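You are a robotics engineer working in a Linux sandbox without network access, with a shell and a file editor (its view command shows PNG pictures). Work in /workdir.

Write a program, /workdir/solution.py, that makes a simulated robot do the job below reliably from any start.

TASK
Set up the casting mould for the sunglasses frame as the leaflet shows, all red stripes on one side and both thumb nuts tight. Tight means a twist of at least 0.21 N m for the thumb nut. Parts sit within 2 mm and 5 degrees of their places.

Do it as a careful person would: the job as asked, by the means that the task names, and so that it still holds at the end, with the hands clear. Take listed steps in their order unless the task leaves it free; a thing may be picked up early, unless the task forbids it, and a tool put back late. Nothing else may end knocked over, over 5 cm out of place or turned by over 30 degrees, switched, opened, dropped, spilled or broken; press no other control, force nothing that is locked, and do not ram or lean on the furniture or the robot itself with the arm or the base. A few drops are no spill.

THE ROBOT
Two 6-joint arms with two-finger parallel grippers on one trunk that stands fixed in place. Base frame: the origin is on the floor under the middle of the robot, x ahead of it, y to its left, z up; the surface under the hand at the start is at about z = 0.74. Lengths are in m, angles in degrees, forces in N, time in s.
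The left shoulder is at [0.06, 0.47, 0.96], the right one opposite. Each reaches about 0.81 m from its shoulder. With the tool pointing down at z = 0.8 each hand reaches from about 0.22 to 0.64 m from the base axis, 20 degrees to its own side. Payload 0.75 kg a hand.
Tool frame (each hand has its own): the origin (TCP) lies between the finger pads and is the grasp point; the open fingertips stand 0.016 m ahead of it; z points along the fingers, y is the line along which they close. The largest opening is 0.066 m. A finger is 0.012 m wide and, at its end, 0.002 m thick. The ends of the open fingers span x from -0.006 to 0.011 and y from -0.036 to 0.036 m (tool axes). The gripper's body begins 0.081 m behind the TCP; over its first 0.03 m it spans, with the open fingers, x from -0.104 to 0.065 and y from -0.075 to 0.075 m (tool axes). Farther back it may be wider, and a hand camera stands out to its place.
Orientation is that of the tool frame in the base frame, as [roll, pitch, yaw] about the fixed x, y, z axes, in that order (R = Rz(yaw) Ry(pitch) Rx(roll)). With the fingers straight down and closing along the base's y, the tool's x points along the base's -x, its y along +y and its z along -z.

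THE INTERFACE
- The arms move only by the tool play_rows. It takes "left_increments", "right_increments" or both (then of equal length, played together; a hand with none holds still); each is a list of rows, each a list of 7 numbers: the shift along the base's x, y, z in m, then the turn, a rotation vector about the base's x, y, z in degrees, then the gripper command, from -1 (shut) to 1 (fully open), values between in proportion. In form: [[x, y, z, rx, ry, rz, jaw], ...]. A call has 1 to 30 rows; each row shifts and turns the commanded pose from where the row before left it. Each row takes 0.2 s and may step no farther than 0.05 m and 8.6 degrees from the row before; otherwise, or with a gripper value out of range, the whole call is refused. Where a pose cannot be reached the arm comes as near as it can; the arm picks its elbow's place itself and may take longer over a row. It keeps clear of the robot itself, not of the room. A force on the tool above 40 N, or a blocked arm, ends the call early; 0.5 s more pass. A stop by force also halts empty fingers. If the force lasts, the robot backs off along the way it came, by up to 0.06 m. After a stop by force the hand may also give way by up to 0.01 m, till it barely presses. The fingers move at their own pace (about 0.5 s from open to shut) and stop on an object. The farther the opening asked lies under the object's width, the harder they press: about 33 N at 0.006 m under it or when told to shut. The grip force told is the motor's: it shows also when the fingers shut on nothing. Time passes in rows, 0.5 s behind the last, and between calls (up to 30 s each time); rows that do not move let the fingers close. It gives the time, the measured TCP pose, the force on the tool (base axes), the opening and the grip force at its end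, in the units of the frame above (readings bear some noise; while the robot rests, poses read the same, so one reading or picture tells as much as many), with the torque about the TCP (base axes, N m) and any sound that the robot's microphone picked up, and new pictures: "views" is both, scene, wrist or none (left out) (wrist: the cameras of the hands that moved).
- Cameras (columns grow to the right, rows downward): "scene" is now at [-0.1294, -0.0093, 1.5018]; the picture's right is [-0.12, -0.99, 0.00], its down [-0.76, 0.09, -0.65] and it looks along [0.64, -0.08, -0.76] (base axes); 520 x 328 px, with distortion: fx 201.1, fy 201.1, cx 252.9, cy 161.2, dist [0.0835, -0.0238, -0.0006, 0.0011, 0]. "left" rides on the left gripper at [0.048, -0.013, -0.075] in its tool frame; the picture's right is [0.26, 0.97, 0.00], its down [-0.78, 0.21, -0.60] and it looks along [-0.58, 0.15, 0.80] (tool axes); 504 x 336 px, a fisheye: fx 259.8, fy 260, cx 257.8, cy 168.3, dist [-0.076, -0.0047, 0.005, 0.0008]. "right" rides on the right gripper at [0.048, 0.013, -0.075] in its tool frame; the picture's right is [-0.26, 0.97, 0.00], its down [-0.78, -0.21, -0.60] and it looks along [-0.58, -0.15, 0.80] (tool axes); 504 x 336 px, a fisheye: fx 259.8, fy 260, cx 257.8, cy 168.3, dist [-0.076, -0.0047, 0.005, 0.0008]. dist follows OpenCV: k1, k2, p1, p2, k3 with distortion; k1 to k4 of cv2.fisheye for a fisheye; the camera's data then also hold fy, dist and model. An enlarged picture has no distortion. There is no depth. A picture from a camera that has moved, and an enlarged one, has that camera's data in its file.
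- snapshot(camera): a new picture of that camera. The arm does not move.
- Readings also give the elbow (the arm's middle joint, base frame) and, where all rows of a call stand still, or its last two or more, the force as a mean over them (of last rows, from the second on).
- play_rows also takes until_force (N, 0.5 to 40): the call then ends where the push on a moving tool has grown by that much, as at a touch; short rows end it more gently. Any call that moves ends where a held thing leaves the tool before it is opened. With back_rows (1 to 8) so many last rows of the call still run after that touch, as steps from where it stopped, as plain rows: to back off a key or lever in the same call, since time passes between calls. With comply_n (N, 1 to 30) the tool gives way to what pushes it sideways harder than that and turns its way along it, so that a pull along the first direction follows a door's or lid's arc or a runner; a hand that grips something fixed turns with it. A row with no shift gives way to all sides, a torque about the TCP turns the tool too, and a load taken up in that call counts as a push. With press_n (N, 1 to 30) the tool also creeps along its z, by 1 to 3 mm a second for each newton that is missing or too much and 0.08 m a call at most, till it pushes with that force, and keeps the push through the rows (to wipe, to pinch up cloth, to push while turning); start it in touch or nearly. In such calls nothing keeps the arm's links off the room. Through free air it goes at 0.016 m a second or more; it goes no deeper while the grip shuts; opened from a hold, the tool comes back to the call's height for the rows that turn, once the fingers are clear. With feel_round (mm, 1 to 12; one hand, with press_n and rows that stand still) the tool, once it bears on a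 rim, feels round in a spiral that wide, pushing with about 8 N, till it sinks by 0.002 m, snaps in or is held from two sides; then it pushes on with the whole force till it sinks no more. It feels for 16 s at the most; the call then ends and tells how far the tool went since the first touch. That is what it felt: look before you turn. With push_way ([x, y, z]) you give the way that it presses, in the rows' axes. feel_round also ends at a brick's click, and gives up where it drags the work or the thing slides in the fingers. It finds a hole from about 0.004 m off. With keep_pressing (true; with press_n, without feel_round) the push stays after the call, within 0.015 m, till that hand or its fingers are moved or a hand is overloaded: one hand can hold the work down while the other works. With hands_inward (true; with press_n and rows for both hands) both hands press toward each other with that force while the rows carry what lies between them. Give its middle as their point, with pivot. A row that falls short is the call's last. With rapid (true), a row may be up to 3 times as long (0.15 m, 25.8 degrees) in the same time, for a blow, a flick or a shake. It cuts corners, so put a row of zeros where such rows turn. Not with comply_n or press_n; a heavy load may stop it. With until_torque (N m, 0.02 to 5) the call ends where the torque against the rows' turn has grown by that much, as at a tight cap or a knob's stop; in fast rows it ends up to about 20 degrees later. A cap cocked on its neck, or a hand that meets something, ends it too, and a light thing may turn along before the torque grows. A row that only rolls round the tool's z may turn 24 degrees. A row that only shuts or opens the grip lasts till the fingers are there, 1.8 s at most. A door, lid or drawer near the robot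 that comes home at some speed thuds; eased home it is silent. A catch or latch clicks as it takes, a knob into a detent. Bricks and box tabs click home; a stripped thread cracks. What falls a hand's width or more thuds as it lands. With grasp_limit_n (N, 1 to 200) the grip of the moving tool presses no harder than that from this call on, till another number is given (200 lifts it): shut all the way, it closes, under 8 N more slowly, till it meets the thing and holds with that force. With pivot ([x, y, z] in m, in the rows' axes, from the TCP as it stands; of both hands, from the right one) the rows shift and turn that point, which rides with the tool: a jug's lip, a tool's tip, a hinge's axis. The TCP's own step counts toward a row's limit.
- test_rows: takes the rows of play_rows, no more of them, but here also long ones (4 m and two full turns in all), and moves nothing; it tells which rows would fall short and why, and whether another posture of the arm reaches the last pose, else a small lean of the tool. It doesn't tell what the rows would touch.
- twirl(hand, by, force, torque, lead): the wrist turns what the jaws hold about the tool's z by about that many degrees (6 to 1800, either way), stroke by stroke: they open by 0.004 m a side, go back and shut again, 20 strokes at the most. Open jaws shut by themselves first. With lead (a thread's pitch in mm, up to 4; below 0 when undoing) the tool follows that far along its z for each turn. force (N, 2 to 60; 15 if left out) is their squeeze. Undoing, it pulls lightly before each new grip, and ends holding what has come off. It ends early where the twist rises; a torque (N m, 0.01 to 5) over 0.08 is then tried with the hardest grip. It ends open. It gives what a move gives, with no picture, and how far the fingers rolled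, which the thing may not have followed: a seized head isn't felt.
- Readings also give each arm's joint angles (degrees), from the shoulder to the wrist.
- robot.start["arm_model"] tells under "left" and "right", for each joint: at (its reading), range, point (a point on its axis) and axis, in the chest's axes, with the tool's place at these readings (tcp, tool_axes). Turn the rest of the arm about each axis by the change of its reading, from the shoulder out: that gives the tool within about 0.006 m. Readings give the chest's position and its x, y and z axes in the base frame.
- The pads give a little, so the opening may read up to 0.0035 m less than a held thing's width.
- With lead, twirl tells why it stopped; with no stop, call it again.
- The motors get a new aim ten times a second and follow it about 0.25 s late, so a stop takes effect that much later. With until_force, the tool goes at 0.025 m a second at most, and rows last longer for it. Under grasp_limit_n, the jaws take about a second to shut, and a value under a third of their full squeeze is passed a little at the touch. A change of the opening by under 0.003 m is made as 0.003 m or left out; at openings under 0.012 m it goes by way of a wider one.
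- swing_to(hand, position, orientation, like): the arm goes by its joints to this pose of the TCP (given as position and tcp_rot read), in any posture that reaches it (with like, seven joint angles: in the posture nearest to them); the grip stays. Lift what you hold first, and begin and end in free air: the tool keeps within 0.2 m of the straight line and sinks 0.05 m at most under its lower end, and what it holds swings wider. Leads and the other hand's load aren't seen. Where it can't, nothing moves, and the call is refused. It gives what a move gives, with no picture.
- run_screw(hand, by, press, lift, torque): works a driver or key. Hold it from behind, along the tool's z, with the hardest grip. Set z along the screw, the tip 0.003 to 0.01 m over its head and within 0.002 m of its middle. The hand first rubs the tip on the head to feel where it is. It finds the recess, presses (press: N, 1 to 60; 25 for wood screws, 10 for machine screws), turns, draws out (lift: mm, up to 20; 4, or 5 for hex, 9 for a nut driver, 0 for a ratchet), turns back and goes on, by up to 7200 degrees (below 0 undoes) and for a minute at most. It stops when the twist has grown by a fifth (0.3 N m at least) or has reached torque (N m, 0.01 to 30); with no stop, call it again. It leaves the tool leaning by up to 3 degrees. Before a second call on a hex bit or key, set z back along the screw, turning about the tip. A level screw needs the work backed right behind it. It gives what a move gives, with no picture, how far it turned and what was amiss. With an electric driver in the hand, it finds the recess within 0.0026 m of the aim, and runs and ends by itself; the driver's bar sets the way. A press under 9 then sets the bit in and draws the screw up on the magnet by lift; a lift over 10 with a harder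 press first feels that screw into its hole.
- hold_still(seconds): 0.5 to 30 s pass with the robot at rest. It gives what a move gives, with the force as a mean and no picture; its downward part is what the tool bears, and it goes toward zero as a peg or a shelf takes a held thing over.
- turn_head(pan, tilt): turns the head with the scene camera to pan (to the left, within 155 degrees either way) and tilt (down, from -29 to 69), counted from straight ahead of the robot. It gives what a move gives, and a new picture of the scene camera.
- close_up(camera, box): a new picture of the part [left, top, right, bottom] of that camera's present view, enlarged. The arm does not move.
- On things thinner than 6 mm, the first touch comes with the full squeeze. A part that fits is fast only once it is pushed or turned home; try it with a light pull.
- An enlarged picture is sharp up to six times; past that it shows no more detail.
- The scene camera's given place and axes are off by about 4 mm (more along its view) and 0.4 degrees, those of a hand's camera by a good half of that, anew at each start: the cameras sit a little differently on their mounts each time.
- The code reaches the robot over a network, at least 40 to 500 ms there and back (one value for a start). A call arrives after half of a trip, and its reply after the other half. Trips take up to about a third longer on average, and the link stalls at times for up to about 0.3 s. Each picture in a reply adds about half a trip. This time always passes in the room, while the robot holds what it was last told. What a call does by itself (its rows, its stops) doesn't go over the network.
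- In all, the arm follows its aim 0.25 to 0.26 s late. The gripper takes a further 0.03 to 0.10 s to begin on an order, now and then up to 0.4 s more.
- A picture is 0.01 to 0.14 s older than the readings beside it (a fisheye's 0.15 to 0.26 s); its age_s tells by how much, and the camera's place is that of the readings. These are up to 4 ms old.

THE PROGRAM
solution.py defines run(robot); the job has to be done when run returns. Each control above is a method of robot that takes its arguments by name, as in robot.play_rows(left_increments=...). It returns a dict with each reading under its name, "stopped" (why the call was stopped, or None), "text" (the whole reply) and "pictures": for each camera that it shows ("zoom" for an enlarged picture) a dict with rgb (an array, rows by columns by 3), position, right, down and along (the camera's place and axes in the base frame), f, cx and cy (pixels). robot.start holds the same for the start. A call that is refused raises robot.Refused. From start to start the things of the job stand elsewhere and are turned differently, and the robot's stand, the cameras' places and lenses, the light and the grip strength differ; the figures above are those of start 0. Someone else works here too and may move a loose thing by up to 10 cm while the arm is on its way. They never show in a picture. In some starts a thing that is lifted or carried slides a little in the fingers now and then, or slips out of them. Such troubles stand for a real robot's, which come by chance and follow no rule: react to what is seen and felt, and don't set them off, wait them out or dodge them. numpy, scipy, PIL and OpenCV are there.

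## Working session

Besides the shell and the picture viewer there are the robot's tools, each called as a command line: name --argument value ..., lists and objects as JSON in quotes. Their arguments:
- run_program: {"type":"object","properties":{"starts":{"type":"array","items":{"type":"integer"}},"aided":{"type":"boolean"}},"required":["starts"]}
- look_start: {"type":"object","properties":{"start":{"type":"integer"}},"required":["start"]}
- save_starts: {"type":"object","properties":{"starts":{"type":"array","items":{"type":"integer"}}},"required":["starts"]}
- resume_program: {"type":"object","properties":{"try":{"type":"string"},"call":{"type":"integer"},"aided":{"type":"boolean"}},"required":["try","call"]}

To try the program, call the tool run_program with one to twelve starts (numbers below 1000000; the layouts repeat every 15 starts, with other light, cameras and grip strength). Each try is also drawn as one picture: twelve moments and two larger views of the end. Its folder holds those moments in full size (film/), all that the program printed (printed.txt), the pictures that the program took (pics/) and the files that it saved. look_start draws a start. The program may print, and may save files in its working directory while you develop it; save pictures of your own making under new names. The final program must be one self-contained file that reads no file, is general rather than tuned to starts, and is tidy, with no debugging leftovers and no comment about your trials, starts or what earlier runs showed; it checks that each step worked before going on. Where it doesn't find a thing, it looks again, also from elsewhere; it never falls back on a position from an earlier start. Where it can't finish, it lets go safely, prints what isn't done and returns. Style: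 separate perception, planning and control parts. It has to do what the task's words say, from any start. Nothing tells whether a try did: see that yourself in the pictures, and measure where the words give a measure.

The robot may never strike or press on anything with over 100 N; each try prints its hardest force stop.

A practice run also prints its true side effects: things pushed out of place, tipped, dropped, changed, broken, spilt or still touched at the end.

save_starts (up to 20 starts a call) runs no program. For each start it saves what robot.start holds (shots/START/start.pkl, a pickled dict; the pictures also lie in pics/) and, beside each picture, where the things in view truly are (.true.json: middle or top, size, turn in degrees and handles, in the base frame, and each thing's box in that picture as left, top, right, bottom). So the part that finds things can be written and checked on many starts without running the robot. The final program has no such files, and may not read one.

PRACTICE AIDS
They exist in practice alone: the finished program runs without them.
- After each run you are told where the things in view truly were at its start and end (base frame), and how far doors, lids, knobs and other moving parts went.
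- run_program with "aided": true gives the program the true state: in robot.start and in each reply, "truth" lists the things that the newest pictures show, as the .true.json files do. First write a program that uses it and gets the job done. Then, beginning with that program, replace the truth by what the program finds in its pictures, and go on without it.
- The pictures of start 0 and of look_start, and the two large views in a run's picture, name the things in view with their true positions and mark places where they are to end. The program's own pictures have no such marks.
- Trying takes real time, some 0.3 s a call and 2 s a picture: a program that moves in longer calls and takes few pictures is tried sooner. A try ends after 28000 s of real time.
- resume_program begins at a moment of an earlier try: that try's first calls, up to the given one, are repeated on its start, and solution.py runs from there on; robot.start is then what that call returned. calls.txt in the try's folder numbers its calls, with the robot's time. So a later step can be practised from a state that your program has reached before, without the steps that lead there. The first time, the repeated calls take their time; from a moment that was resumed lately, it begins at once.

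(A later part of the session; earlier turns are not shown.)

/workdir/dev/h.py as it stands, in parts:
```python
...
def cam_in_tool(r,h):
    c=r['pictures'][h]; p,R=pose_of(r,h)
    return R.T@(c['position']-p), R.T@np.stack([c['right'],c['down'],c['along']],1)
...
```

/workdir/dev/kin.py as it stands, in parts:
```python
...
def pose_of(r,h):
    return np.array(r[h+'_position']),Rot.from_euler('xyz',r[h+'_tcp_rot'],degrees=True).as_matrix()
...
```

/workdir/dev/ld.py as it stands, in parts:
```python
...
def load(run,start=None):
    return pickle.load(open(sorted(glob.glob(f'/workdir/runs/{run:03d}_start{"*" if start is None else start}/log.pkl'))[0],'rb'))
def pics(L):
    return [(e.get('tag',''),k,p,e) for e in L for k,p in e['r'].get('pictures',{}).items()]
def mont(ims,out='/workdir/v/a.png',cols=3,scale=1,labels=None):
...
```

```bash
cd /workdir/dev; python3 -c "
from ld import *; from kin import *
np.set_printoptions(precision=2,suppress=True,linewidth=200)
print(load(10,3)[0]['wall'],load(10,12)[0]['wall'])
L=load(10,12)
h='right'
for e in L[2:]:
    if not e['tag']: continue
    r=e['r'];p,R=pose_of(r,h);qc=ik(*e['cmd'][h],h);qm=ik(p,R,h)
    print(e['tag'][:7],'%.0f'%r['time'],*np.round(np.degrees(qm-qc),2),'|',*np.round((p-e['cmd'][h][0])*1e3,1),'|',*np.round(r[h+'_contact_force']).astype(int))
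"
```

```text
(1798775270.9420676, 1798775336.8223474) (1798775270.8030217, 1798775339.2964206)
big 8 -0.46 -1.07 2.14 0.5 -0.87 -0.27 | -3.5 -6.8 -1.4 | -12 -10 2
hold 9 -0.35 -1.02 1.95 0.4 -0.93 -0.3 | -3.1 -5.5 -0.7 | -12 -11 0
hold 10 -0.3 -1.05 1.96 0.29 -1.02 -0.28 | -3.0 -5.2 -0.5 | -10 -9 1
hold 12 -0.26 -0.97 1.84 0.27 -0.98 -0.23 | -2.9 -4.7 -0.6 | -9 -9 1
hold 13 -0.24 -0.94 1.8 0.27 -0.96 -0.21 | -2.9 -4.5 -0.6 | -8 -7 1
hold 15 -0.23 -0.9 1.74 0.27 -0.94 -0.2 | -2.8 -4.3 -0.6 | -8 -7 0
hold 16 -0.23 -0.88 1.69 0.26 -0.92 -0.2 | -2.7 -4.2 -0.6 | -7 -7 1
hold 18 -0.21 -0.87 1.7 0.26 -0.93 -0.18 | -2.8 -4.1 -0.7 | -7 -7 2
hold 20 -0.21 -0.86 1.68 0.26 -0.92 -0.17 | -2.8 -4.0 -0.7 | -6 -6 2
zero 20 -0.21 -0.84 1.67 0.29 -0.93 -0.28 | -2.8 -3.9 -0.8 | -4 -5 2
zero 21 -0.2 -0.82 1.66 0.29 -0.94 -0.27 | -2.8 -3.8 -0.9 | -5 -5 1
zero 22 -0.2 -0.82 1.66 0.29 -0.94 -0.27 | -2.8 -3.8 -0.9 | -5 -5 2
zero 23 -0.2 -0.81 1.66 0.29 -0.95 -0.27 | -2.8 -3.8 -1.0 | -5 -5 1
zero 24 -0.19 -0.79 1.65 0.28 -0.96 -0.26 | -2.8 -3.7 -1.1 | -4 -4 2
zero 25 -0.19 -0.79 1.65 0.28 -0.96 -0.26 | -2.8 -3.7 -1.1 | -4 -4 2
zero 26 -0.18 -0.77 1.63 0.28 -0.96 -0.25 | -2.8 -3.6 -1.2 | -5 -3 1
zero 27 -0.2 -0.76 1.61 0.29 -0.95 -0.28 | -2.6 -3.7 -1.2 | -4 -4 1
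zero 28 -0.2 -0.75 1.61 0.29 -0.96 -0.28 | -2.6 -3.7 -1.3 | -4 -3 2
zero 29 -0.2 -0.75 1.61 0.29 -0.96 -0.28 | -2.6 -3.7 -1.3 | -4 -4 2
zero 30 -0.21 -0.69 1.51 0.29 -0.82 -0.28 | -2.6 -3.7 -1.4 | -4 -3 1
zero 30 -0.19 -0.68 1.52 0.28 -0.84 -0.26 | -2.7 -3.6 -1.5 | -3 -3 0
tiny 31 -0.19 -0.67 1.52 0.28 -0.85 -0.26 | -2.7 -3.6 -1.6 | -4 -4 2
tiny 32 -0.19 -0.67 1.53 0.28 -0.87 -0.26 | -2.7 -3.6 -1.7 | -3 -2 1
tiny 33 -0.19 -0.68 1.59 0.29 -0.92 -0.26 | -2.8 -3.7 -1.9 | -3 -3 2
tiny 34 -0.19 -0.68 1.59 0.29 -0.91 -0.26 | -2.8 -3.7 -1.9 | -3 -2 1
tiny 35 -0.19 -0.67 1.6 0.29 -0.93 -0.26 | -2.8 -3.7 -2.0 | -3 -3 1
tiny 36 -0.19 -0.66 1.6 0.29 -0.94 -0.26 | -2.8 -3.7 -2.1 | -3 -3 2
tiny 37 -0.18 -0.66 1.63 0.28 -0.97 -0.26 | -2.9 -3.7 -2.2 | -2 -2 2
tiny 38 -0.18 -0.66 1.64 0.28 -0.98 -0.26 | -2.9 -3.7 -2.3 | -3 -3 1
tiny 39 -0.18 -0.66 1.64 0.28 -0.99 -0.26 | -2.9 -3.7 -2.3 | -3 -2 1
tiny 40 -0.19 -0.6 1.53 0.32 -0.84 -0.39 | -2.9 -3.7 -2.4 | -3 -3 2
tiny 40 -0.19 -0.58 1.55 0.32 -0.87 -0.39 | -2.9 -3.7 -2.6 | -3 -2 1
tiny 42 -0.19 -0.57 1.55 0.32 -0.88 -0.39 | -2.9 -3.7 -2.7 | -2 -2 2
half 42 -0.19 -0.52 1.59 0.32 -0.97 -0.39 | -2.9 -3.7 -3.3 | 0 -1 2
half 43 -0.19 -0.57 1.59 0.32 -0.92 -0.38 | -3.0 -3.7 -2.9 | -1 -1 1
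half 44 -0.18 -0.54 1.65 0.32 -1.01 -0.37 | -3.1 -3.7 -3.4 | -6 -4 -1
half 45 -0.17 -0.57 1.59 0.31 -0.92 -0.36 | -3.1 -3.6 -2.9 | -5 -5 0
half 46 -0.16 -0.55 1.65 0.31 -1.01 -0.35 | -3.2 -3.6 -3.4 | -3 -4 0
half 47 -0.15 -0.57 1.6 0.31 -0.93 -0.34 | -3.2 -3.5 -2.9 | -4 -4 0
half 48 -0.14 -0.52 1.61 0.3 -0.99 -0.33 | -3.2 -3.4 -3.4 | -4 -4 0
half 49 -0.14 -0.56 1.58 0.3 -0.92 -0.33 | -3.2 -3.4 -2.9 | -3 -3 0
half 50 -0.06 -0.44 1.42 0.28 -0.79 -0.23 | -3.5 -2.7 -3.3 | 2 0 1
half 51 -0.04 -0.47 1.39 0.27 -0.73 -0.21 | -3.6 -2.6 -2.9 | -4 -4 0
half 52 -0.03 -0.44 1.45 0.27 -0.81 -0.2 | -3.7 -2.6 -3.4 | -3 -3 0
half 53 -0.02 -0.47 1.4 0.27 -0.73 -0.19 | -3.7 -2.5 -2.9 | -4 -4 0
down2 55 -0.02 0.63 2.15 0.29 -0.78 -0.27 | -7.2 -5.3 -17.7 | -2 -2 -6
down2 56 -0.02 0.49 1.9 0.29 -0.49 -0.27 | -6.9 -5.0 -15.2 | -3 -3 -4
down2 57 -0.04 0.37 1.66 0.29 -0.64 -0.3 | -5.4 -4.0 -12.6 | 2 2 -2
down2 58 -0.03 0.25 1.43 0.29 -0.49 -0.28 | -4.9 -3.4 -10.3 | 6 6 0
down2 58 -0.01 0.12 1.23 0.28 -0.45 -0.26 | -4.2 -2.6 -7.9 | 4 4 1
down2 59 -0.02 -0.03 1.08 0.28 -0.35 -0.27 | -3.7 -2.3 -5.7 | 4 3 1
down2 60 -0.05 -0.2 0.98 0.29 -0.38 -0.31 | -2.9 -2.0 -3.5 | 6 5 4
down2 61 -0.02 -0.28 0.95 0.28 -0.38 -0.28 | -2.9 -1.7 -2.6 | 5 7 2
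down2 62 -0.03 -0.37 1.05 0.29 -0.48 -0.29 | -2.9 -1.8 -2.2 | 5 6 3
down2 63 -0.04 -0.52 0.97 0.29 -0.46 -0.3 | -2.5 -1.5 -0.4 | 4 5 2
down2 64 -0.04 -0.69 0.91 0.29 -0.32 -0.31 | -2.4 -1.5 1.5 | 2 2 4
down2 65 -0.04 -0.83 0.88 0.29 -0.35 -0.3 | -2.1 -1.2 3.0 | 3 3 5
down2 66 -0.03 -0.89 0.89 0.29 -0.4 -0.29 | -2.0 -1.0 3.6 | 1 0 4
down2 67 -0.02 -0.94 0.83 0.28 -0.39 -0.28 | -1.8 -0.7 4.4 | 1 1 5
down2 68 -0.05 -0.99 1.02 0.29 -0.63 -0.32 | -1.7 -1.0 4.0 | 1 2 5
down2 69 -0.07 -1.1 1.14 0.3 -0.55 -0.34 | -2.2 -1.6 4.2 | 2 2 5
down2 70 -0.06 -1.07 1.12 0.3 -0.45 -0.34 | -2.4 -1.7 4.0 | 1 2 5
down2 70 -0.05 -1.0 1.08 0.3 -0.58 -0.33 | -2.0 -1.3 3.7 | 1 2 5
down2 71 -0.08 -1.2 1.33 0.31 -0.73 -0.36 | -2.3 -1.8 4.3 | 3 1 5
down2 72 -0.04 -1.12 1.13 0.17 -0.51 -0.24 | -2.1 -1.7 4.5 | 0 1 6
down2 73 -0.05 -1.21 1.25 0.17 -0.64 -0.25 | -2.1 -1.8 4.8 | 2 2 5
down2 74 -0.03 -0.97 1.16 0.17 -0.5 -0.23 | -2.5 -1.9 2.9 | -2 -2 5
down2 75 -0.05 -0.96 1.13 0.18 -0.47 -0.26 | -2.3 -2.0 3.0 | -1 -2 4
down2 76 -0.05 -0.98 0.87 0.18 -0.39 -0.26 | -1.4 -1.2 4.6 | 3 1 5
down2 77 -0.05 -0.98 0.81 0.18 -0.33 -0.26 | -1.3 -1.1 4.9 | 1 0 6
down5 79 -0.04 1.02 1.26 0.18 -0.49 -0.22 | -4.6 -3.7 -16.5 | 8 7 -3
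down5 80 -0.03 0.67 1.18 0.17 -0.55 -0.22 | -3.9 -3.1 -12.6 | 12 10 0
down5 81 -0.05 0.33 1.23 0.17 -0.66 -0.24 | -3.5 -2.9 -9.6 | 10 8 2
down5 82 -0.05 -0.0 1.16 0.17 -0.56 -0.24 | -3.2 -2.7 -6.2 | 8 7 1
down5 83 -0.04 -0.36 1.19 0.17 -0.73 -0.24 | -2.6 -2.1 -2.8 | 6 5 3
down5 84 -0.04 -0.74 0.93 0.17 -0.59 -0.24 | -1.5 -1.2 2.1 | 2 2 5
down5 85 -0.03 -0.88 0.86 0.16 -0.47 -0.23 | -1.4 -1.0 3.8 | 1 1 6
down5 86 -0.05 -0.86 0.75 0.17 -0.4 -0.25 | -1.1 -0.9 4.1 | 3 2 6
down5 86 -0.04 -0.77 0.67 0.17 -0.4 -0.24 | -0.9 -0.6 3.8 | 3 2 5
down5 87 -0.04 -1.03 1.17 0.17 -0.64 -0.25 | -2.0 -1.6 3.6 | 2 2 6
repeat 90 -0.17 -1.3 1.44 0.21 -0.74 -0.39 | -1.9 -2.9 4.6 | 2 0 6
repeat 92 -0.17 -1.24 1.32 0.21 -0.68 -0.39 | -1.6 -2.7 4.7 | 3 2 4
repeat 94 -0.18 -1.15 1.4 0.22 -0.45 -0.4 | -2.6 -3.6 3.2 | 3 2 4
repeat 96 -0.11 -0.93 0.83 0.16 -0.39 -0.21 | -0.9 -1.6 4.4 | 2 1 5
repeat 98 -0.11 -1.39 1.56 0.19 -0.67 -0.32 | -2.8 -3.0 4.7 | 2 2 5
repeat 101 -0.13 -1.59 1.95 0.2 -0.86 -0.34 | -3.6 -3.9 4.5 | 3 2 5
repeats 105 -0.08 -1.19 1.25 0.18 -0.66 -0.29 | -1.9 -2.0 4.6 | 2 1 6
repeats 108 -0.1 -1.15 1.22 0.19 -0.67 -0.31 | -1.7 -2.0 4.4 | 2 1 6
repeats 112 -0.07 -1.06 1.04 0.18 -0.49 -0.28 | -1.7 -1.7 4.4 | 2 2 6
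repeats 116 -0.02 -1.06 1.05 0.26 -0.59 -0.18 | -1.9 -1.0 4.5 | 2 2 4
repeats 120 -0.07 -1.18 1.17 0.18 -0.49 -0.27 | -2.1 -2.0 4.8 | 2 2 6
repeats 124 -0.06 -1.05 1.24 0.18 -0.79 -0.27 | -1.8 -1.7 3.5 | 3 2 6
dither 127 -0.01 -0.41 1.54 0.2 -0.96 0.0 | -3.6 -2.5 -4.1 | 4 3 2
dither 130 -0.11 -0.12 1.56 0.26 -0.66 -0.17 | -4.5 -4.2 -7.1 | -8 -10 -1
dither 133 -0.14 0.8 1.78 0.26 -1.0 -0.31 | -5.7 -5.5 -16.5 | -3 -2 -6
dither 136 -0.13 0.75 1.76 0.54 -0.87 -0.47 | -6.3 -5.0 -16.1 | 4 5 -2
dither 139 0.03 0.18 1.7 0.19 -1.07 -0.1 | -5.2 -3.5 -10.2 | 4 4 0
dither 143 0.08 -0.35 1.43 0.33 -0.83 -0.19 | -4.5 -1.7 -4.0 | 3 3 2
dither 146 -0.08 0.48 2.02 0.27 -1.59 -0.27 | -4.9 -4.2 -14.5 | 9 7 -2
dither 149 0.08 -0.46 2.09 0.04 -1.27 0.0 | -5.6 -3.7 -6.3 | 3 3 1
dither 152 -0.07 -0.27 1.64 -0.01 -0.92 -0.24 | -3.8 -4.1 -5.9 | 2 1 1
dither 155 -0.1 0.76 1.81 0.09 -1.2 0.08 | -5.0 -5.3 -16.2 | 5 4 -3
```

```bash
cd /workdir
cd dev; python3 -c "
from ld import *
L=load(7)
P=pics(L)
print([(t,k,p['rgb'].shape[:2],int(p['f'])) for t,k,p,e in P])
"
```

```text
[('', 'scene', (328, 520), 201), ('', 'right', (336, 504), 259), ('', 'left', (336, 504), 259), ('cav', 'left', (336, 504), 259), ('cav', 'zoom', (504, 504), 230), ('cav', 'zoom', (504, 504), 460), ('cav', 'zoom', (504, 504), 459), ('cav', 'zoom', (504, 504), 551), ('cov', 'left', (336, 504), 259), ('cov', 'zoom', (504, 504), 230), ('cov', 'zoom', (504, 504), 467), ('cov', 'zoom', (504, 504), 451), ('cov', 'zoom', (504, 504), 551), ('bol0', 'right', (336, 504), 259), ('bol0', 'zoom', (504, 504), 222), ('bol0', 'zoom', (504, 504), 259), ('bol0', 'zoom', (504, 504), 670), ('bol0', 'zoom', (504, 504), 1389), ('bol1', 'right', (336, 504), 259), ('bol1', 'zoom', (504, 504), 222), ('bol1', 'zoom', (504, 504), 576), ('bol1', 'zoom',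 (504, 504), 385), ('bol1', 'zoom', (504, 504), 1385), ('bol2', 'right', (336, 504), 259), ('bol2', 'zoom', (504, 504), 214), ('bol2', 'zoom', (504, 504), 404), ('bol2', 'zoom', (504, 504), 534), ('bol2', 'zoom', (504, 504), 1426), ('yel_top', 'right', (336, 504), 259), ('yel_top', 'zoom', (504, 504), 728), ('yel_side', 'right', (336, 504), 259), ('yel_side', 'zoom', (504, 504), 881), ('hin_top', 'right', (336, 504), 259), ('hin_top', 'zoom', (504, 504), 729), ('hin_side', 'right', (336, 504), 259), ('hin_side', 'zoom', (504, 504), 885), ('gp_top', 'right', (336, 504), 259), ('gp_top', 'zoom', (504, 504), 727), ('gp_side', 'right', (336, 504), 259), ('gp_side', 'zoom', (504, 504), 885), ('nut_top', 'right', (336, 504), 259), ('nut_top', 'zoom', (504, 504), 729), ('nut_side', 'right', (336, 504), 259), ('nut_side', 'zoom', (504, 504), 884), ('ris_top', 'right', (336, 504), 259), ('ris_top', 'zoom', (504, 504), 729), ('ris_side', 'right', (336, 504), 259), ('ris_side', 'zoom', (504, 504), 886), ('cp_top', 'right', (336, 504), 259), ('cp_top', 'zoom', (504, 504), 730), ('cp_side', 'right', (336, 504), 259), ('cp_side', 'zoom', (504, 504), 874), ('blu_top', 'right', (336, 504), 259), ('blu_top', 'zoom', (504, 504), 730), ('blu_side', 'right', (336, 504), 259), ('blu_side', 'zoom', (504, 504), 868), ('fun_top', 'right', (336, 504), 259), ('fun_top', 'zoom', (504, 504), 727), ('fun_side', 'right', (336, 504), 259), ('fun_side', 'zoom', (504, 504), 865), ('nose_top', 'right', (336, 504), 259), ('nose_top', 'zoom', (504, 504), 728), ('nose_side', 'right', (336, 504), 259), ('nose_side', 'zoom', (504, 504), 861), ('was_top', 'right', (336, 504), 259), ('was_top', 'zoom', (504, 504), 727), ('was_side', 'right', (336, 504), 259), ('was_side', 'zoom', (504, 504), 868)]
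```

```bash
cd /workdir/dev; python3 -c "
from ld import *
L=load(7)
P=[(t,p['rgb'][::-1,::-1][72:432,72:432]) for t,k,p,e in pics(L) if k=='zoom' and '_' in t]
mont([p for t,p in P],cols=5,labels=[t for t,p in P])
"
```

```text
(no output)
```

View /workdir/v/a.png

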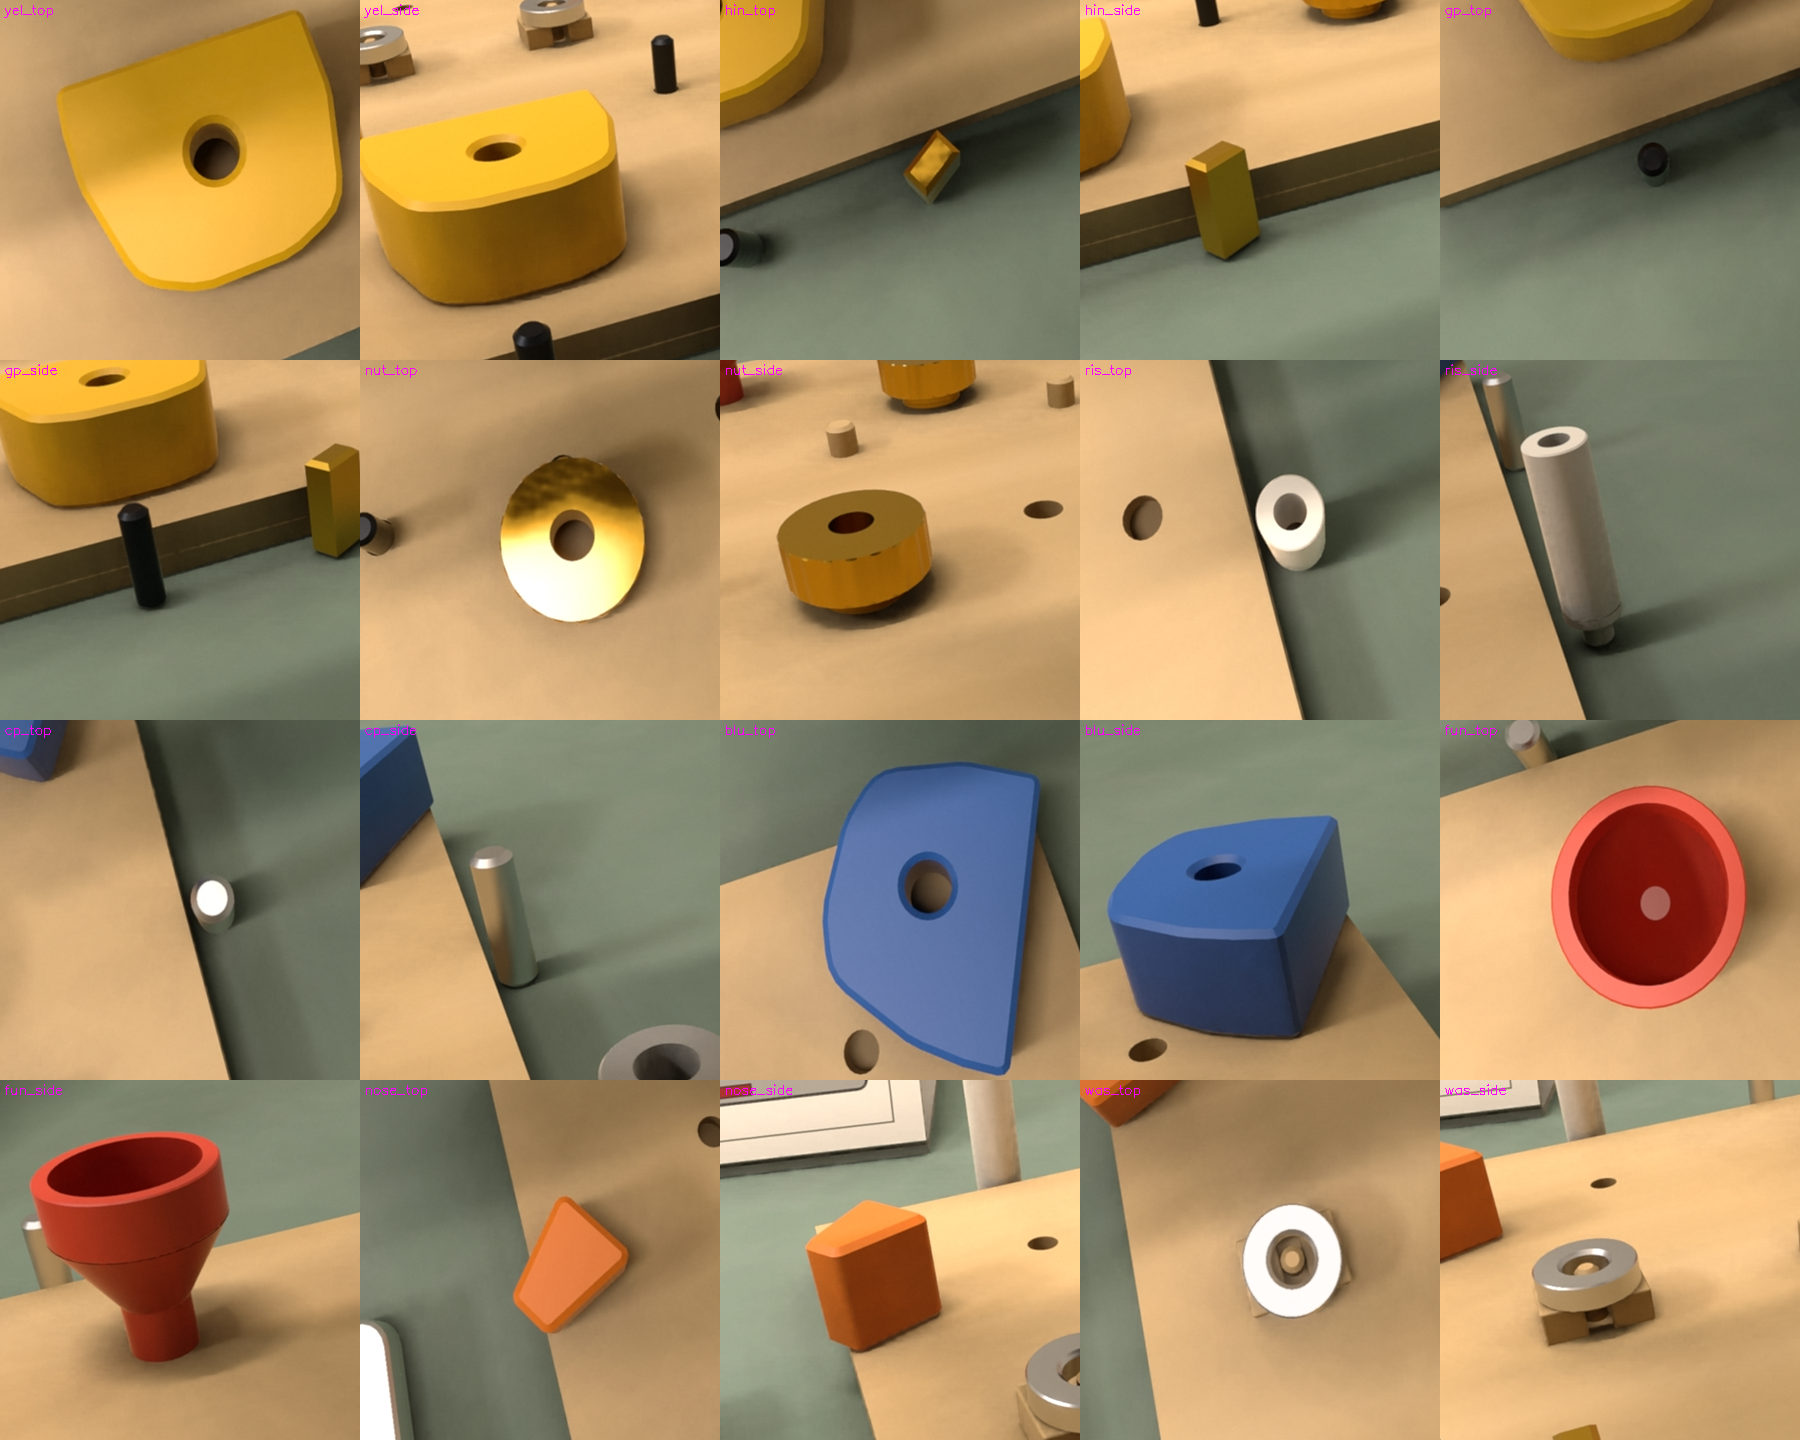

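```bash
cd /workdir/dev; cat c1.py c3.py; python3 -c "
from ld import *
L=load(8,4)
P=[(t,p['rgb']) for t,k,p,e in pics(L) if t.startswith('grip') or t.startswith('jaw')]
print([(t,k,int(p['f'])) for t,k,p,e in pics(L) if t.startswith('grip') or t.startswith('jaw')])
P=[(t,p['rgb'][::-1,::-1]) for t,k,p,e in pics(L) if t.startswith('grip') and k=='zoom']
mont([np.uint8(255*(p/255.)**.6) for t,p in P],cols=4,labels=[t for t,p in P],scale=.8)
"
```

```text
from ld import *; from ba import *
import sys
th=dict(br=6,bt=14,bc=.8,sr=3.9,sc=.8,sx=97,hr=4.2,hx=34.5,hy=0,hc=.8,rw=60,rh=6,rx=30,ry=-38)
B=bolster(th);BD=Solid(4).prism(box(250,250),0,12).done()
def plate(h): return Solid(3).prism(box(224,60,5),0,h).done()
for st,pl in((2,[(392,245),(488,258),-82]),(4,[(385,230),(481,248),-79])):
    L=load(8,st);P=[x for x in pics(L) if x[0]=='cal']
    S=[(B,FR(479,-45,-90)),(BD,FR(449,-325,-90))]
    out=[]
    for t,h,c,e in P:
        best=None
        for k,d0 in enumerate([np.zeros(6)]+([out[-1]['x']] if out and out[-1]['h']==h else [])+[np.r_[0,0,0,.05*v] for v in np.r_[np.eye(3),-np.eye(3)]]):
            _,D,q=bundle([(c,0)],lambda t,cn:S,{},{0:expT(d0)},(20,12,8,5,3,3),verbose=False)
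            if best is None or q[0][1]>best[1][1]: best=(D[0],q[0])
            if best[1][1]>.66 and k>0: break
        D,q=best;x=np.r_[D[:3,3],Rot.from_matrix(D[:3,:3]).as_rotvec()]
        i=[k for k,a in enumerate(L) if a is e][0]
        out.append(dict(h=h,D=D,x=x,q=q,c={k:v for k,v in c.items() if k!='rgb'},r={k:v for k,v in L[i-1]['r'].items() if k!='pictures'},cmd=L[i-1]['cmd'][h]))
    pickle.dump(out,open(f'cal{st}.pkl','wb'))
from ld import *; from ba import *
from scipy.optimize import least_squares
np.set_printoptions(precision=2,suppress=True,linewidth=200)
def fkall(q,h):
    A0=rz(q[0]);A=A0@ry(q[1]);e=SH[h]+A@[.06,0,.3];B=A@ry(q[2]-np.pi/2);w=e+B@[.3,0,0];B4=B@rx(q[3]);C=B4@ry(q[4])@rx(q[5])
    return np.array([SH[h],SH[h],e,w,w,w]),np.array([A0[:,2],A[:,1],A[:,1],B[:,0],B4[:,1],C[:,0]]),w+.2*C[:,0],C@R0
def grav(q,h):
    O,A,p,R=fkall(q,h);e,w=O[2],O[3]
    ms=[(.79,SH[h]+.68*(e-SH[h]),1),(.32,e+.35*(w-e),2),(.41,e+.85*(w-e),3),(.115,w+.045*R[:,2],4),(.7,w+.115*R[:,2]-.008*R[:,0],5)]
    return np.array([sum(m*np.cross(c-O[j],[0,0,-9.81])@A[j] for m,c,l in ms if l>=j) for j in range(6)])
if __name__=='__main__':
 for st in(2,4):
  for h in('right','left'):
    O=[o for o in pickle.load(open(f'cal{st}.pkl','rb')) if o['h']==h and np.linalg.norm(o['x'][3:])<.13 and o['q'][1]>.58]
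    Q=[];X=[];Tt=[];G=[];dq=[]
    for o in O:
        p,R=pose_of(o['r'],h);X.append(np.linalg.inv(T(R,p))@camT(o['c']));Tt.append(camT(o['c'])@o['D']);Q.append(ik(p,R,h));G.append(grav(Q[-1],h));dq.append(Q[-1]-ik(*o['cmd'],h))
    G=np.array(G);dq=np.array(dq)
    for name,use in(('off',[0]),('off+cam',[0,1]),('+world',[0,1,2]),('+flex',[0,1,2,3]),('+gsign',[0,1,2,3,4]),('+dq',[0,1,2,3,5]),('all',[0,1,2,3,4,5])):
        def res(x,show=False):
            x=x.reshape(6,6)*np.isin(np.arange(6),use)[:,None];r=[]
            for q,Xc,M,g,d,o in zip(Q,X,Tt,G,dq,O):
                p,R=fk(q+x[0]+x[3]*g+x[4]*np.tanh(g/.03)+x[5]*d,h);E=np.linalg.inv(M)@expT(x[2])@T(R,p)@Xc@expT(x[1])
                # error at a point 0.17 m ahead of the camera
                r.append(np.r_[(app(E,np.array([0,-.08,.17]))-[0,-.08,.17])*1e3,Rot.from_matrix(E[:3,:3]).as_rotvec(degrees=True)*3])
            if show: return np.array(r)
            return np.r_[np.ravel(r),x.ravel()*np.r_[[3]*6,[100]*3,[50]*3,[300]*3,[100]*3,[5]*6,[20]*6,[1]*6]+0]
        f=least_squares(res,np.zeros(36),loss='soft_l1');r=res(f.x,True);x=f.x.reshape(6,6)
        print(st,h,name,'rms mm',np.sqrt((r[:,:3]**2).mean(0)),'deg',np.sqrt((r[:,3:]**2).mean(0))/3)
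        if name in('+flex','all'): print('    off',np.degrees(x[0]),'cam',x[1,:3]*1e3,np.degrees(x[1,3:]),'\n    flex',np.degrees(x[3]),'gs',np.degrees(x[4]),'dq',x[5])
[('jaw', 'right', 259), ('jaw', 'zoom', 550), ('jaw', 'right', 259), ('jaw', 'zoom', 550), ('jaw', 'right', 259), ('jaw', 'zoom', 550), ('jaw', 'right', 259), ('jaw', 'zoom', 550), ('jaw', 'right', 259), ('jaw', 'zoom', 550), ('grip', 'left', 259), ('grip', 'zoom', 197), ('grip', 'zoom', 644), ('grip', 'left', 259), ('grip', 'zoom', 197), ('grip', 'zoom', 643), ('grip', 'left', 259), ('grip', 'zoom', 197), ('grip', 'zoom', 642), ('grip', 'left', 259), ('grip', 'zoom', 197), ('grip', 'zoom', 643)]
```

View /workdir/v/a.png

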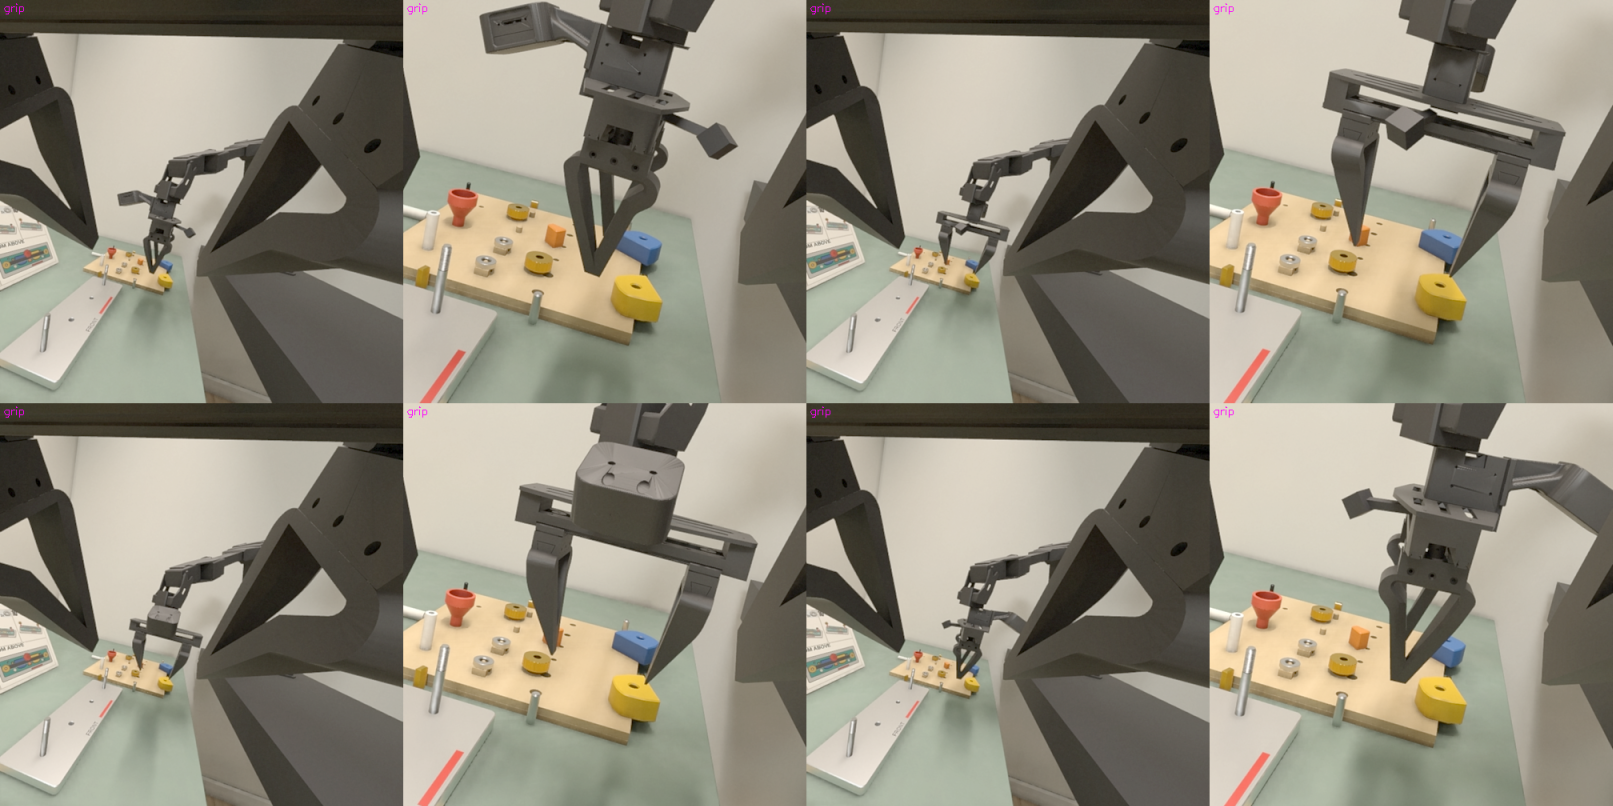

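```bash
cd /workdir/dev; python3 -c "
from ld import *; from h import *
np.set_printoptions(precision=7)
L=load(8,4)
s=L[0]['r']
print([k for k in s])
for h in('left','right'): print(h,[(j['at'],j['range']) for j in s['arm_model'][h]['joints']] if 'joints' in s['arm_model'][h] else s['arm_model'][h])
n=0
for t,k,p,e in pics(L):
    if t=='jaw' and n<2: n+=1; print(k,{a:b for a,b in p.items() if a!='rgb'},[a for a in e['r']]); print(e['r']['text'][:600])
for t,k,p,e in pics(L)[:3]:
    if k!='scene': print(cam_in_tool(e['r'],k))
import pickle
for st in (0,5,9):
    s=pickle.load(open(f'../shots/{st}/start.pkl','rb')); print(cam_in_tool(s,'right')[0],cam_in_tool(s,'left')[0], s['pictures']['right']['cx'],s['pictures']['right']['cy'],s['pictures']['right']['dist'])
"
```

```text
['stopped', 'text', 'time', 'left_position', 'left_tcp_rot', 'left_contact_force', 'left_ft_torque', 'left_width', 'left_grasp_force', 'left_joint angles', 'left_elbow', 'right_position', 'right_tcp_rot', 'right_contact_force', 'right_ft_torque', 'right_width', 'right_grasp_force', 'right_joint angles', 'right_elbow', 'chest position', 'chest axes', 'head pan, tilt', 'pictures', 'arm_model']
left {'at': [58.41, 49.32, 0.0, 32.79, 0.02, 98.86, 58.32], 'range': [[-175.0, 175.0], [-104.0, 70.0], [0.0, 0.0], [2.0, 178.0], [-175.0, 175.0], [-105.0, 126.0], [-175.0, 175.0]], 'point': [[0.06, 0.47, -0.0481], [0.06, 0.47, 0.0], [0.06, 0.47, 0.0], [0.1995, 0.2431, 0.1504], [0.3033, 0.0744, 0.1778], [0.3552, -0.01, 0.1915], [0.3542, -0.0085, 0.0868]], 'axis': [[0.0, 0.0, -1.0], [0.8518, 0.5238, 0.0], [0.0, 0.0, 0.0], [0.8518, 0.5238, 0.0], [-0.5188, 0.8438, -0.1372], [0.8519, 0.5238, -0.0003], [0.0093, -0.0144, 0.9999]], 'slides': [False, False, False, False, False, False, False], 'tcp': [0.3534, -0.0071, -0.0082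], 'tool_axes': [[-1.0, 0.0009, 0.0085], [0.001, 0.9999, 0.0144], [-0.0085, 0.0144, -0.9999]]}
right {'at': [17.77, 8.43, 0.0, 95.11, 0.08, 77.15, 17.6], 'range': [[-175.0, 175.0], [-104.0, 70.0], [0.0, 0.0], [2.0, 178.0], [-175.0, 175.0], [-105.0, 126.0], [-175.0, 175.0]], 'point': [[0.06, -0.47, -0.048], [0.06, -0.47, 0.0], [0.06, -0.47, 0.0], [0.158, -0.4386, 0.288], [0.3432, -0.3793, 0.2412], [0.4357, -0.3496, 0.2177], [0.4345, -0.3498, 0.113]], 'axis': [[0.0, 0.0, 1.0], [-0.3051, 0.9523, 0.0], [0.0, 0.0, 0.0], [-0.3051, 0.9523, 0.0], [0.9258, 0.2967, -0.2343], [-0.3048, 0.9524, 0.0014], [-0.0121, -0.0024, -0.9999]], 'slides': [False, False, False, False, False, False, False], 'tcp': [0.4334, -0.3501, 0.018], 'tool_axes': [[-0.9999, -0.0017, 0.0113], [-0.0018, 1.0, -0.0023], [-0.0113, -0.0024, -0.9999]]}
right {'position': array([ 0.2819, -0.0899,  0.9763]), 'right': array([ 0.2551,  0.9669, -0.0085]), 'down': array([ 0.769 , -0.1977,  0.6079]), 'along': array([ 0.5861, -0.1617, -0.7939]), 'f': 259.8, 'cx': 257.8, 'cy': 168.3, 'fy': 260.0, 'dist': array([-0.076 , -0.0047,  0.005 ,  0.0008]), 'model': 'fisheye', 'age_s': 0.185} ['stopped', 'text', 'taken', 'pictures']
taken
zoom {'position': array([ 0.2819, -0.0898,  0.9763]), 'right': array([ 0.2551,  0.9669, -0.0083]), 'down': array([ 0.7689, -0.1977,  0.608 ]), 'along': array([ 0.5862, -0.1615, -0.7938]), 'f': 550.7, 'cx': 268.5, 'cy': 355.0, 'age_s': 0.176} ['stopped', 'text', '2.12 times; it has an f, cx and cy of its own', 'pictures']
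2.12 times; it has an f, cx and cy of its own
(array([ 0.0482653,  0.0135518, -0.0751225]), array([[-0.2557156, -0.7760377, -0.5766683],
       [ 0.966756 , -0.2055068, -0.1520911],
       [-0.000365 , -0.5964015,  0.8027719]]))
(array([ 0.0472553, -0.0123531, -0.0750703]), array([[ 0.2554404, -0.7753902, -0.5774988],
       [ 0.9668148,  0.2038637,  0.1538213],
       [-0.0014728, -0.5976012,  0.8017167]]))
[ 0.0486651  0.0123221 -0.074938 ] [ 0.0479011 -0.0124347 -0.0751484] 257.8 168.3 [-0.076  -0.0047  0.005   0.0008]
[ 0.0472674  0.0130811 -0.0752091] [ 0.0478252 -0.0130818 -0.0752334] 257.8 168.3 [-0.076  -0.0047  0.005   0.0008]
[ 0.0484971  0.0129211 -0.0750587] [ 0.0475936 -0.0123821 -0.0752087] 257.8 168.3 [-0.076  -0.0047  0.005   0.0008]
```

```bash
cd /workdir/dev; python3 -c "
from ld import *; from h import *
import pickle
np.set_printoptions(precision=2)
def X(s,h):
    c=s['pictures'][h];m=s['arm_model'][h];R=np.array(m['tool_axes']).T;p=np.array(m['tcp'])+s['chest position']
    p2,R2=pose_of(s,h)
    Rc=np.stack([c['right'],c['down'],c['along']],1)
    return np.r_[R.T@(c['position']-p)*1e3,(p-p2)*1e3,Rot.from_matrix(R.T@Rc).as_rotvec(degrees=True),Rot.from_matrix(R.T@R2).as_rotvec(degrees=True)]
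for st in range(6):
    s=pickle.load(open(f'../shots/{st}/start.pkl','rb')); print(X(s,'right'),X(s,'left')[:3])
L=load(8,4)
last=None
for e in L:
    r=e['r']
    if 'right_position' in r: last=r
    if 'right' in r.get('pictures',{}):
        t,R=cam_in_tool({**last,'pictures':r['pictures']},'right'); print(e['name'],t*1e3,Rot.from_matrix(R).as_rotvec(degrees=True))
"
```

```text
[ 48.76  12.35 -75.05   0.1   -0.1   -0.1  -25.65 -33.38 100.75  -0.03   0.01  -0.04] [ 47.87 -12.54 -75.27]
[ 48.1   13.53 -75.13  -0.3    0.     0.   -25.68 -33.32 100.73  -0.01   0.02   0.  ] [ 47.15 -12.25 -75.36]
[ 48.48  12.92 -75.13   0.2   -0.2    0.1  -25.72 -33.28 100.78   0.05   0.04   0.01] [ 47.69 -12.28 -75.11]
[ 48.05  13.26 -74.81  -0.3    0.1    0.1  -25.61 -33.43 100.82   0.02  -0.02   0.03] [ 47.5  -12.53 -75.47]
[ 48.23  13.31 -75.09  -0.1    0.2    0.   -25.76 -33.33 100.8   -0.03  -0.05  -0.  ] [ 47.33 -12.56 -75.19]
[ 47.07  12.95 -75.21  -0.2    0.1    0.   -25.62 -33.31 100.79  -0.05  -0.01   0.04] [ 47.6  -12.96 -75.45]
start [ 48.27  13.55 -75.12] [-25.69 -33.32 100.79]
snapshot [ 47.53  13.53 -75.18] [-25.76 -33.39 100.76]
snapshot [ 48.4   13.38 -75.22] [-25.73 -33.37 100.79]
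snapshot [ 47.3   13.38 -75.29] [-25.72 -33.41 100.81]
snapshot [ 47.71  13.44 -75.15] [-25.69 -33.36 100.81]
snapshot [ 47.68  13.34 -75.03] [-25.75 -33.4  100.83]
snapshot [ 47.93  13.25 -74.98] [-25.82 -33.34 100.84]
snapshot [ 47.46  13.39 -75.04] [-25.74 -33.38 100.76]
snapshot [ 47.18  13.07 -74.9 ] [-25.7  -33.41 100.73]
snapshot [ 48.19  13.44 -74.84] [-25.8  -33.33 100.85]
snapshot [ 48.26  13.28 -75.03] [-25.74 -33.37 100.78]
snapshot [ 46.87  12.73 -74.47] [-25.77 -33.39 100.74]
snapshot [ 47.38  13.36 -74.9 ] [-25.73 -33.38 100.75]
snapshot [ 47.62  13.64 -74.67] [-25.76 -33.4  100.82]
snapshot [ 48.05  13.32 -74.94] [-25.82 -33.31 100.84]
snapshot [ 47.32  13.46 -74.98] [-25.67 -33.41 100.81]
snapshot [ 47.76  13.4  -75.1 ] [-25.76 -33.35 100.8 ]
snapshot [ 48.24  13.04 -75.31] [-25.7  -33.28 100.79]
snapshot [ 47.32  13.64 -74.83] [-25.68 -33.45 100.76]
snapshot [ 47.94  13.43 -75.06] [-25.76 -33.41 100.81]
snapshot [ 47.31  13.57 -75.03] [-25.77 -33.41 100.74]
snapshot [ 47.27  13.77 -75.35] [-25.68 -33.41 100.8 ]
snapshot [ 47.3   13.08 -75.57] [-25.71 -33.41 100.84]
snapshot [ 48.    13.45 -75.38] [-25.81 -33.32 100.82]
snapshot [ 47.31  13.43 -75.38] [-25.78 -33.34 100.77]
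snapshot [ 48.69  12.17 -75.3 ] [-25.7  -33.35 100.82]
snapshot [ 47.12  13.5  -75.28] [-25.72 -33.42 100.82]
snapshot [ 48.32  13.38 -75.08] [-25.76 -33.37 100.74]
snapshot [ 48.37  13.4  -74.94] [-25.72 -33.4  100.82]
snapshot [ 48.13  13.2  -75.02] [-25.7  -33.3  100.85]
snapshot [ 48.5   13.19 -75.09] [-25.76 -33.31 100.84]
snapshot [ 48.57  13.43 -74.97] [-25.74 -33.33 100.83]
```

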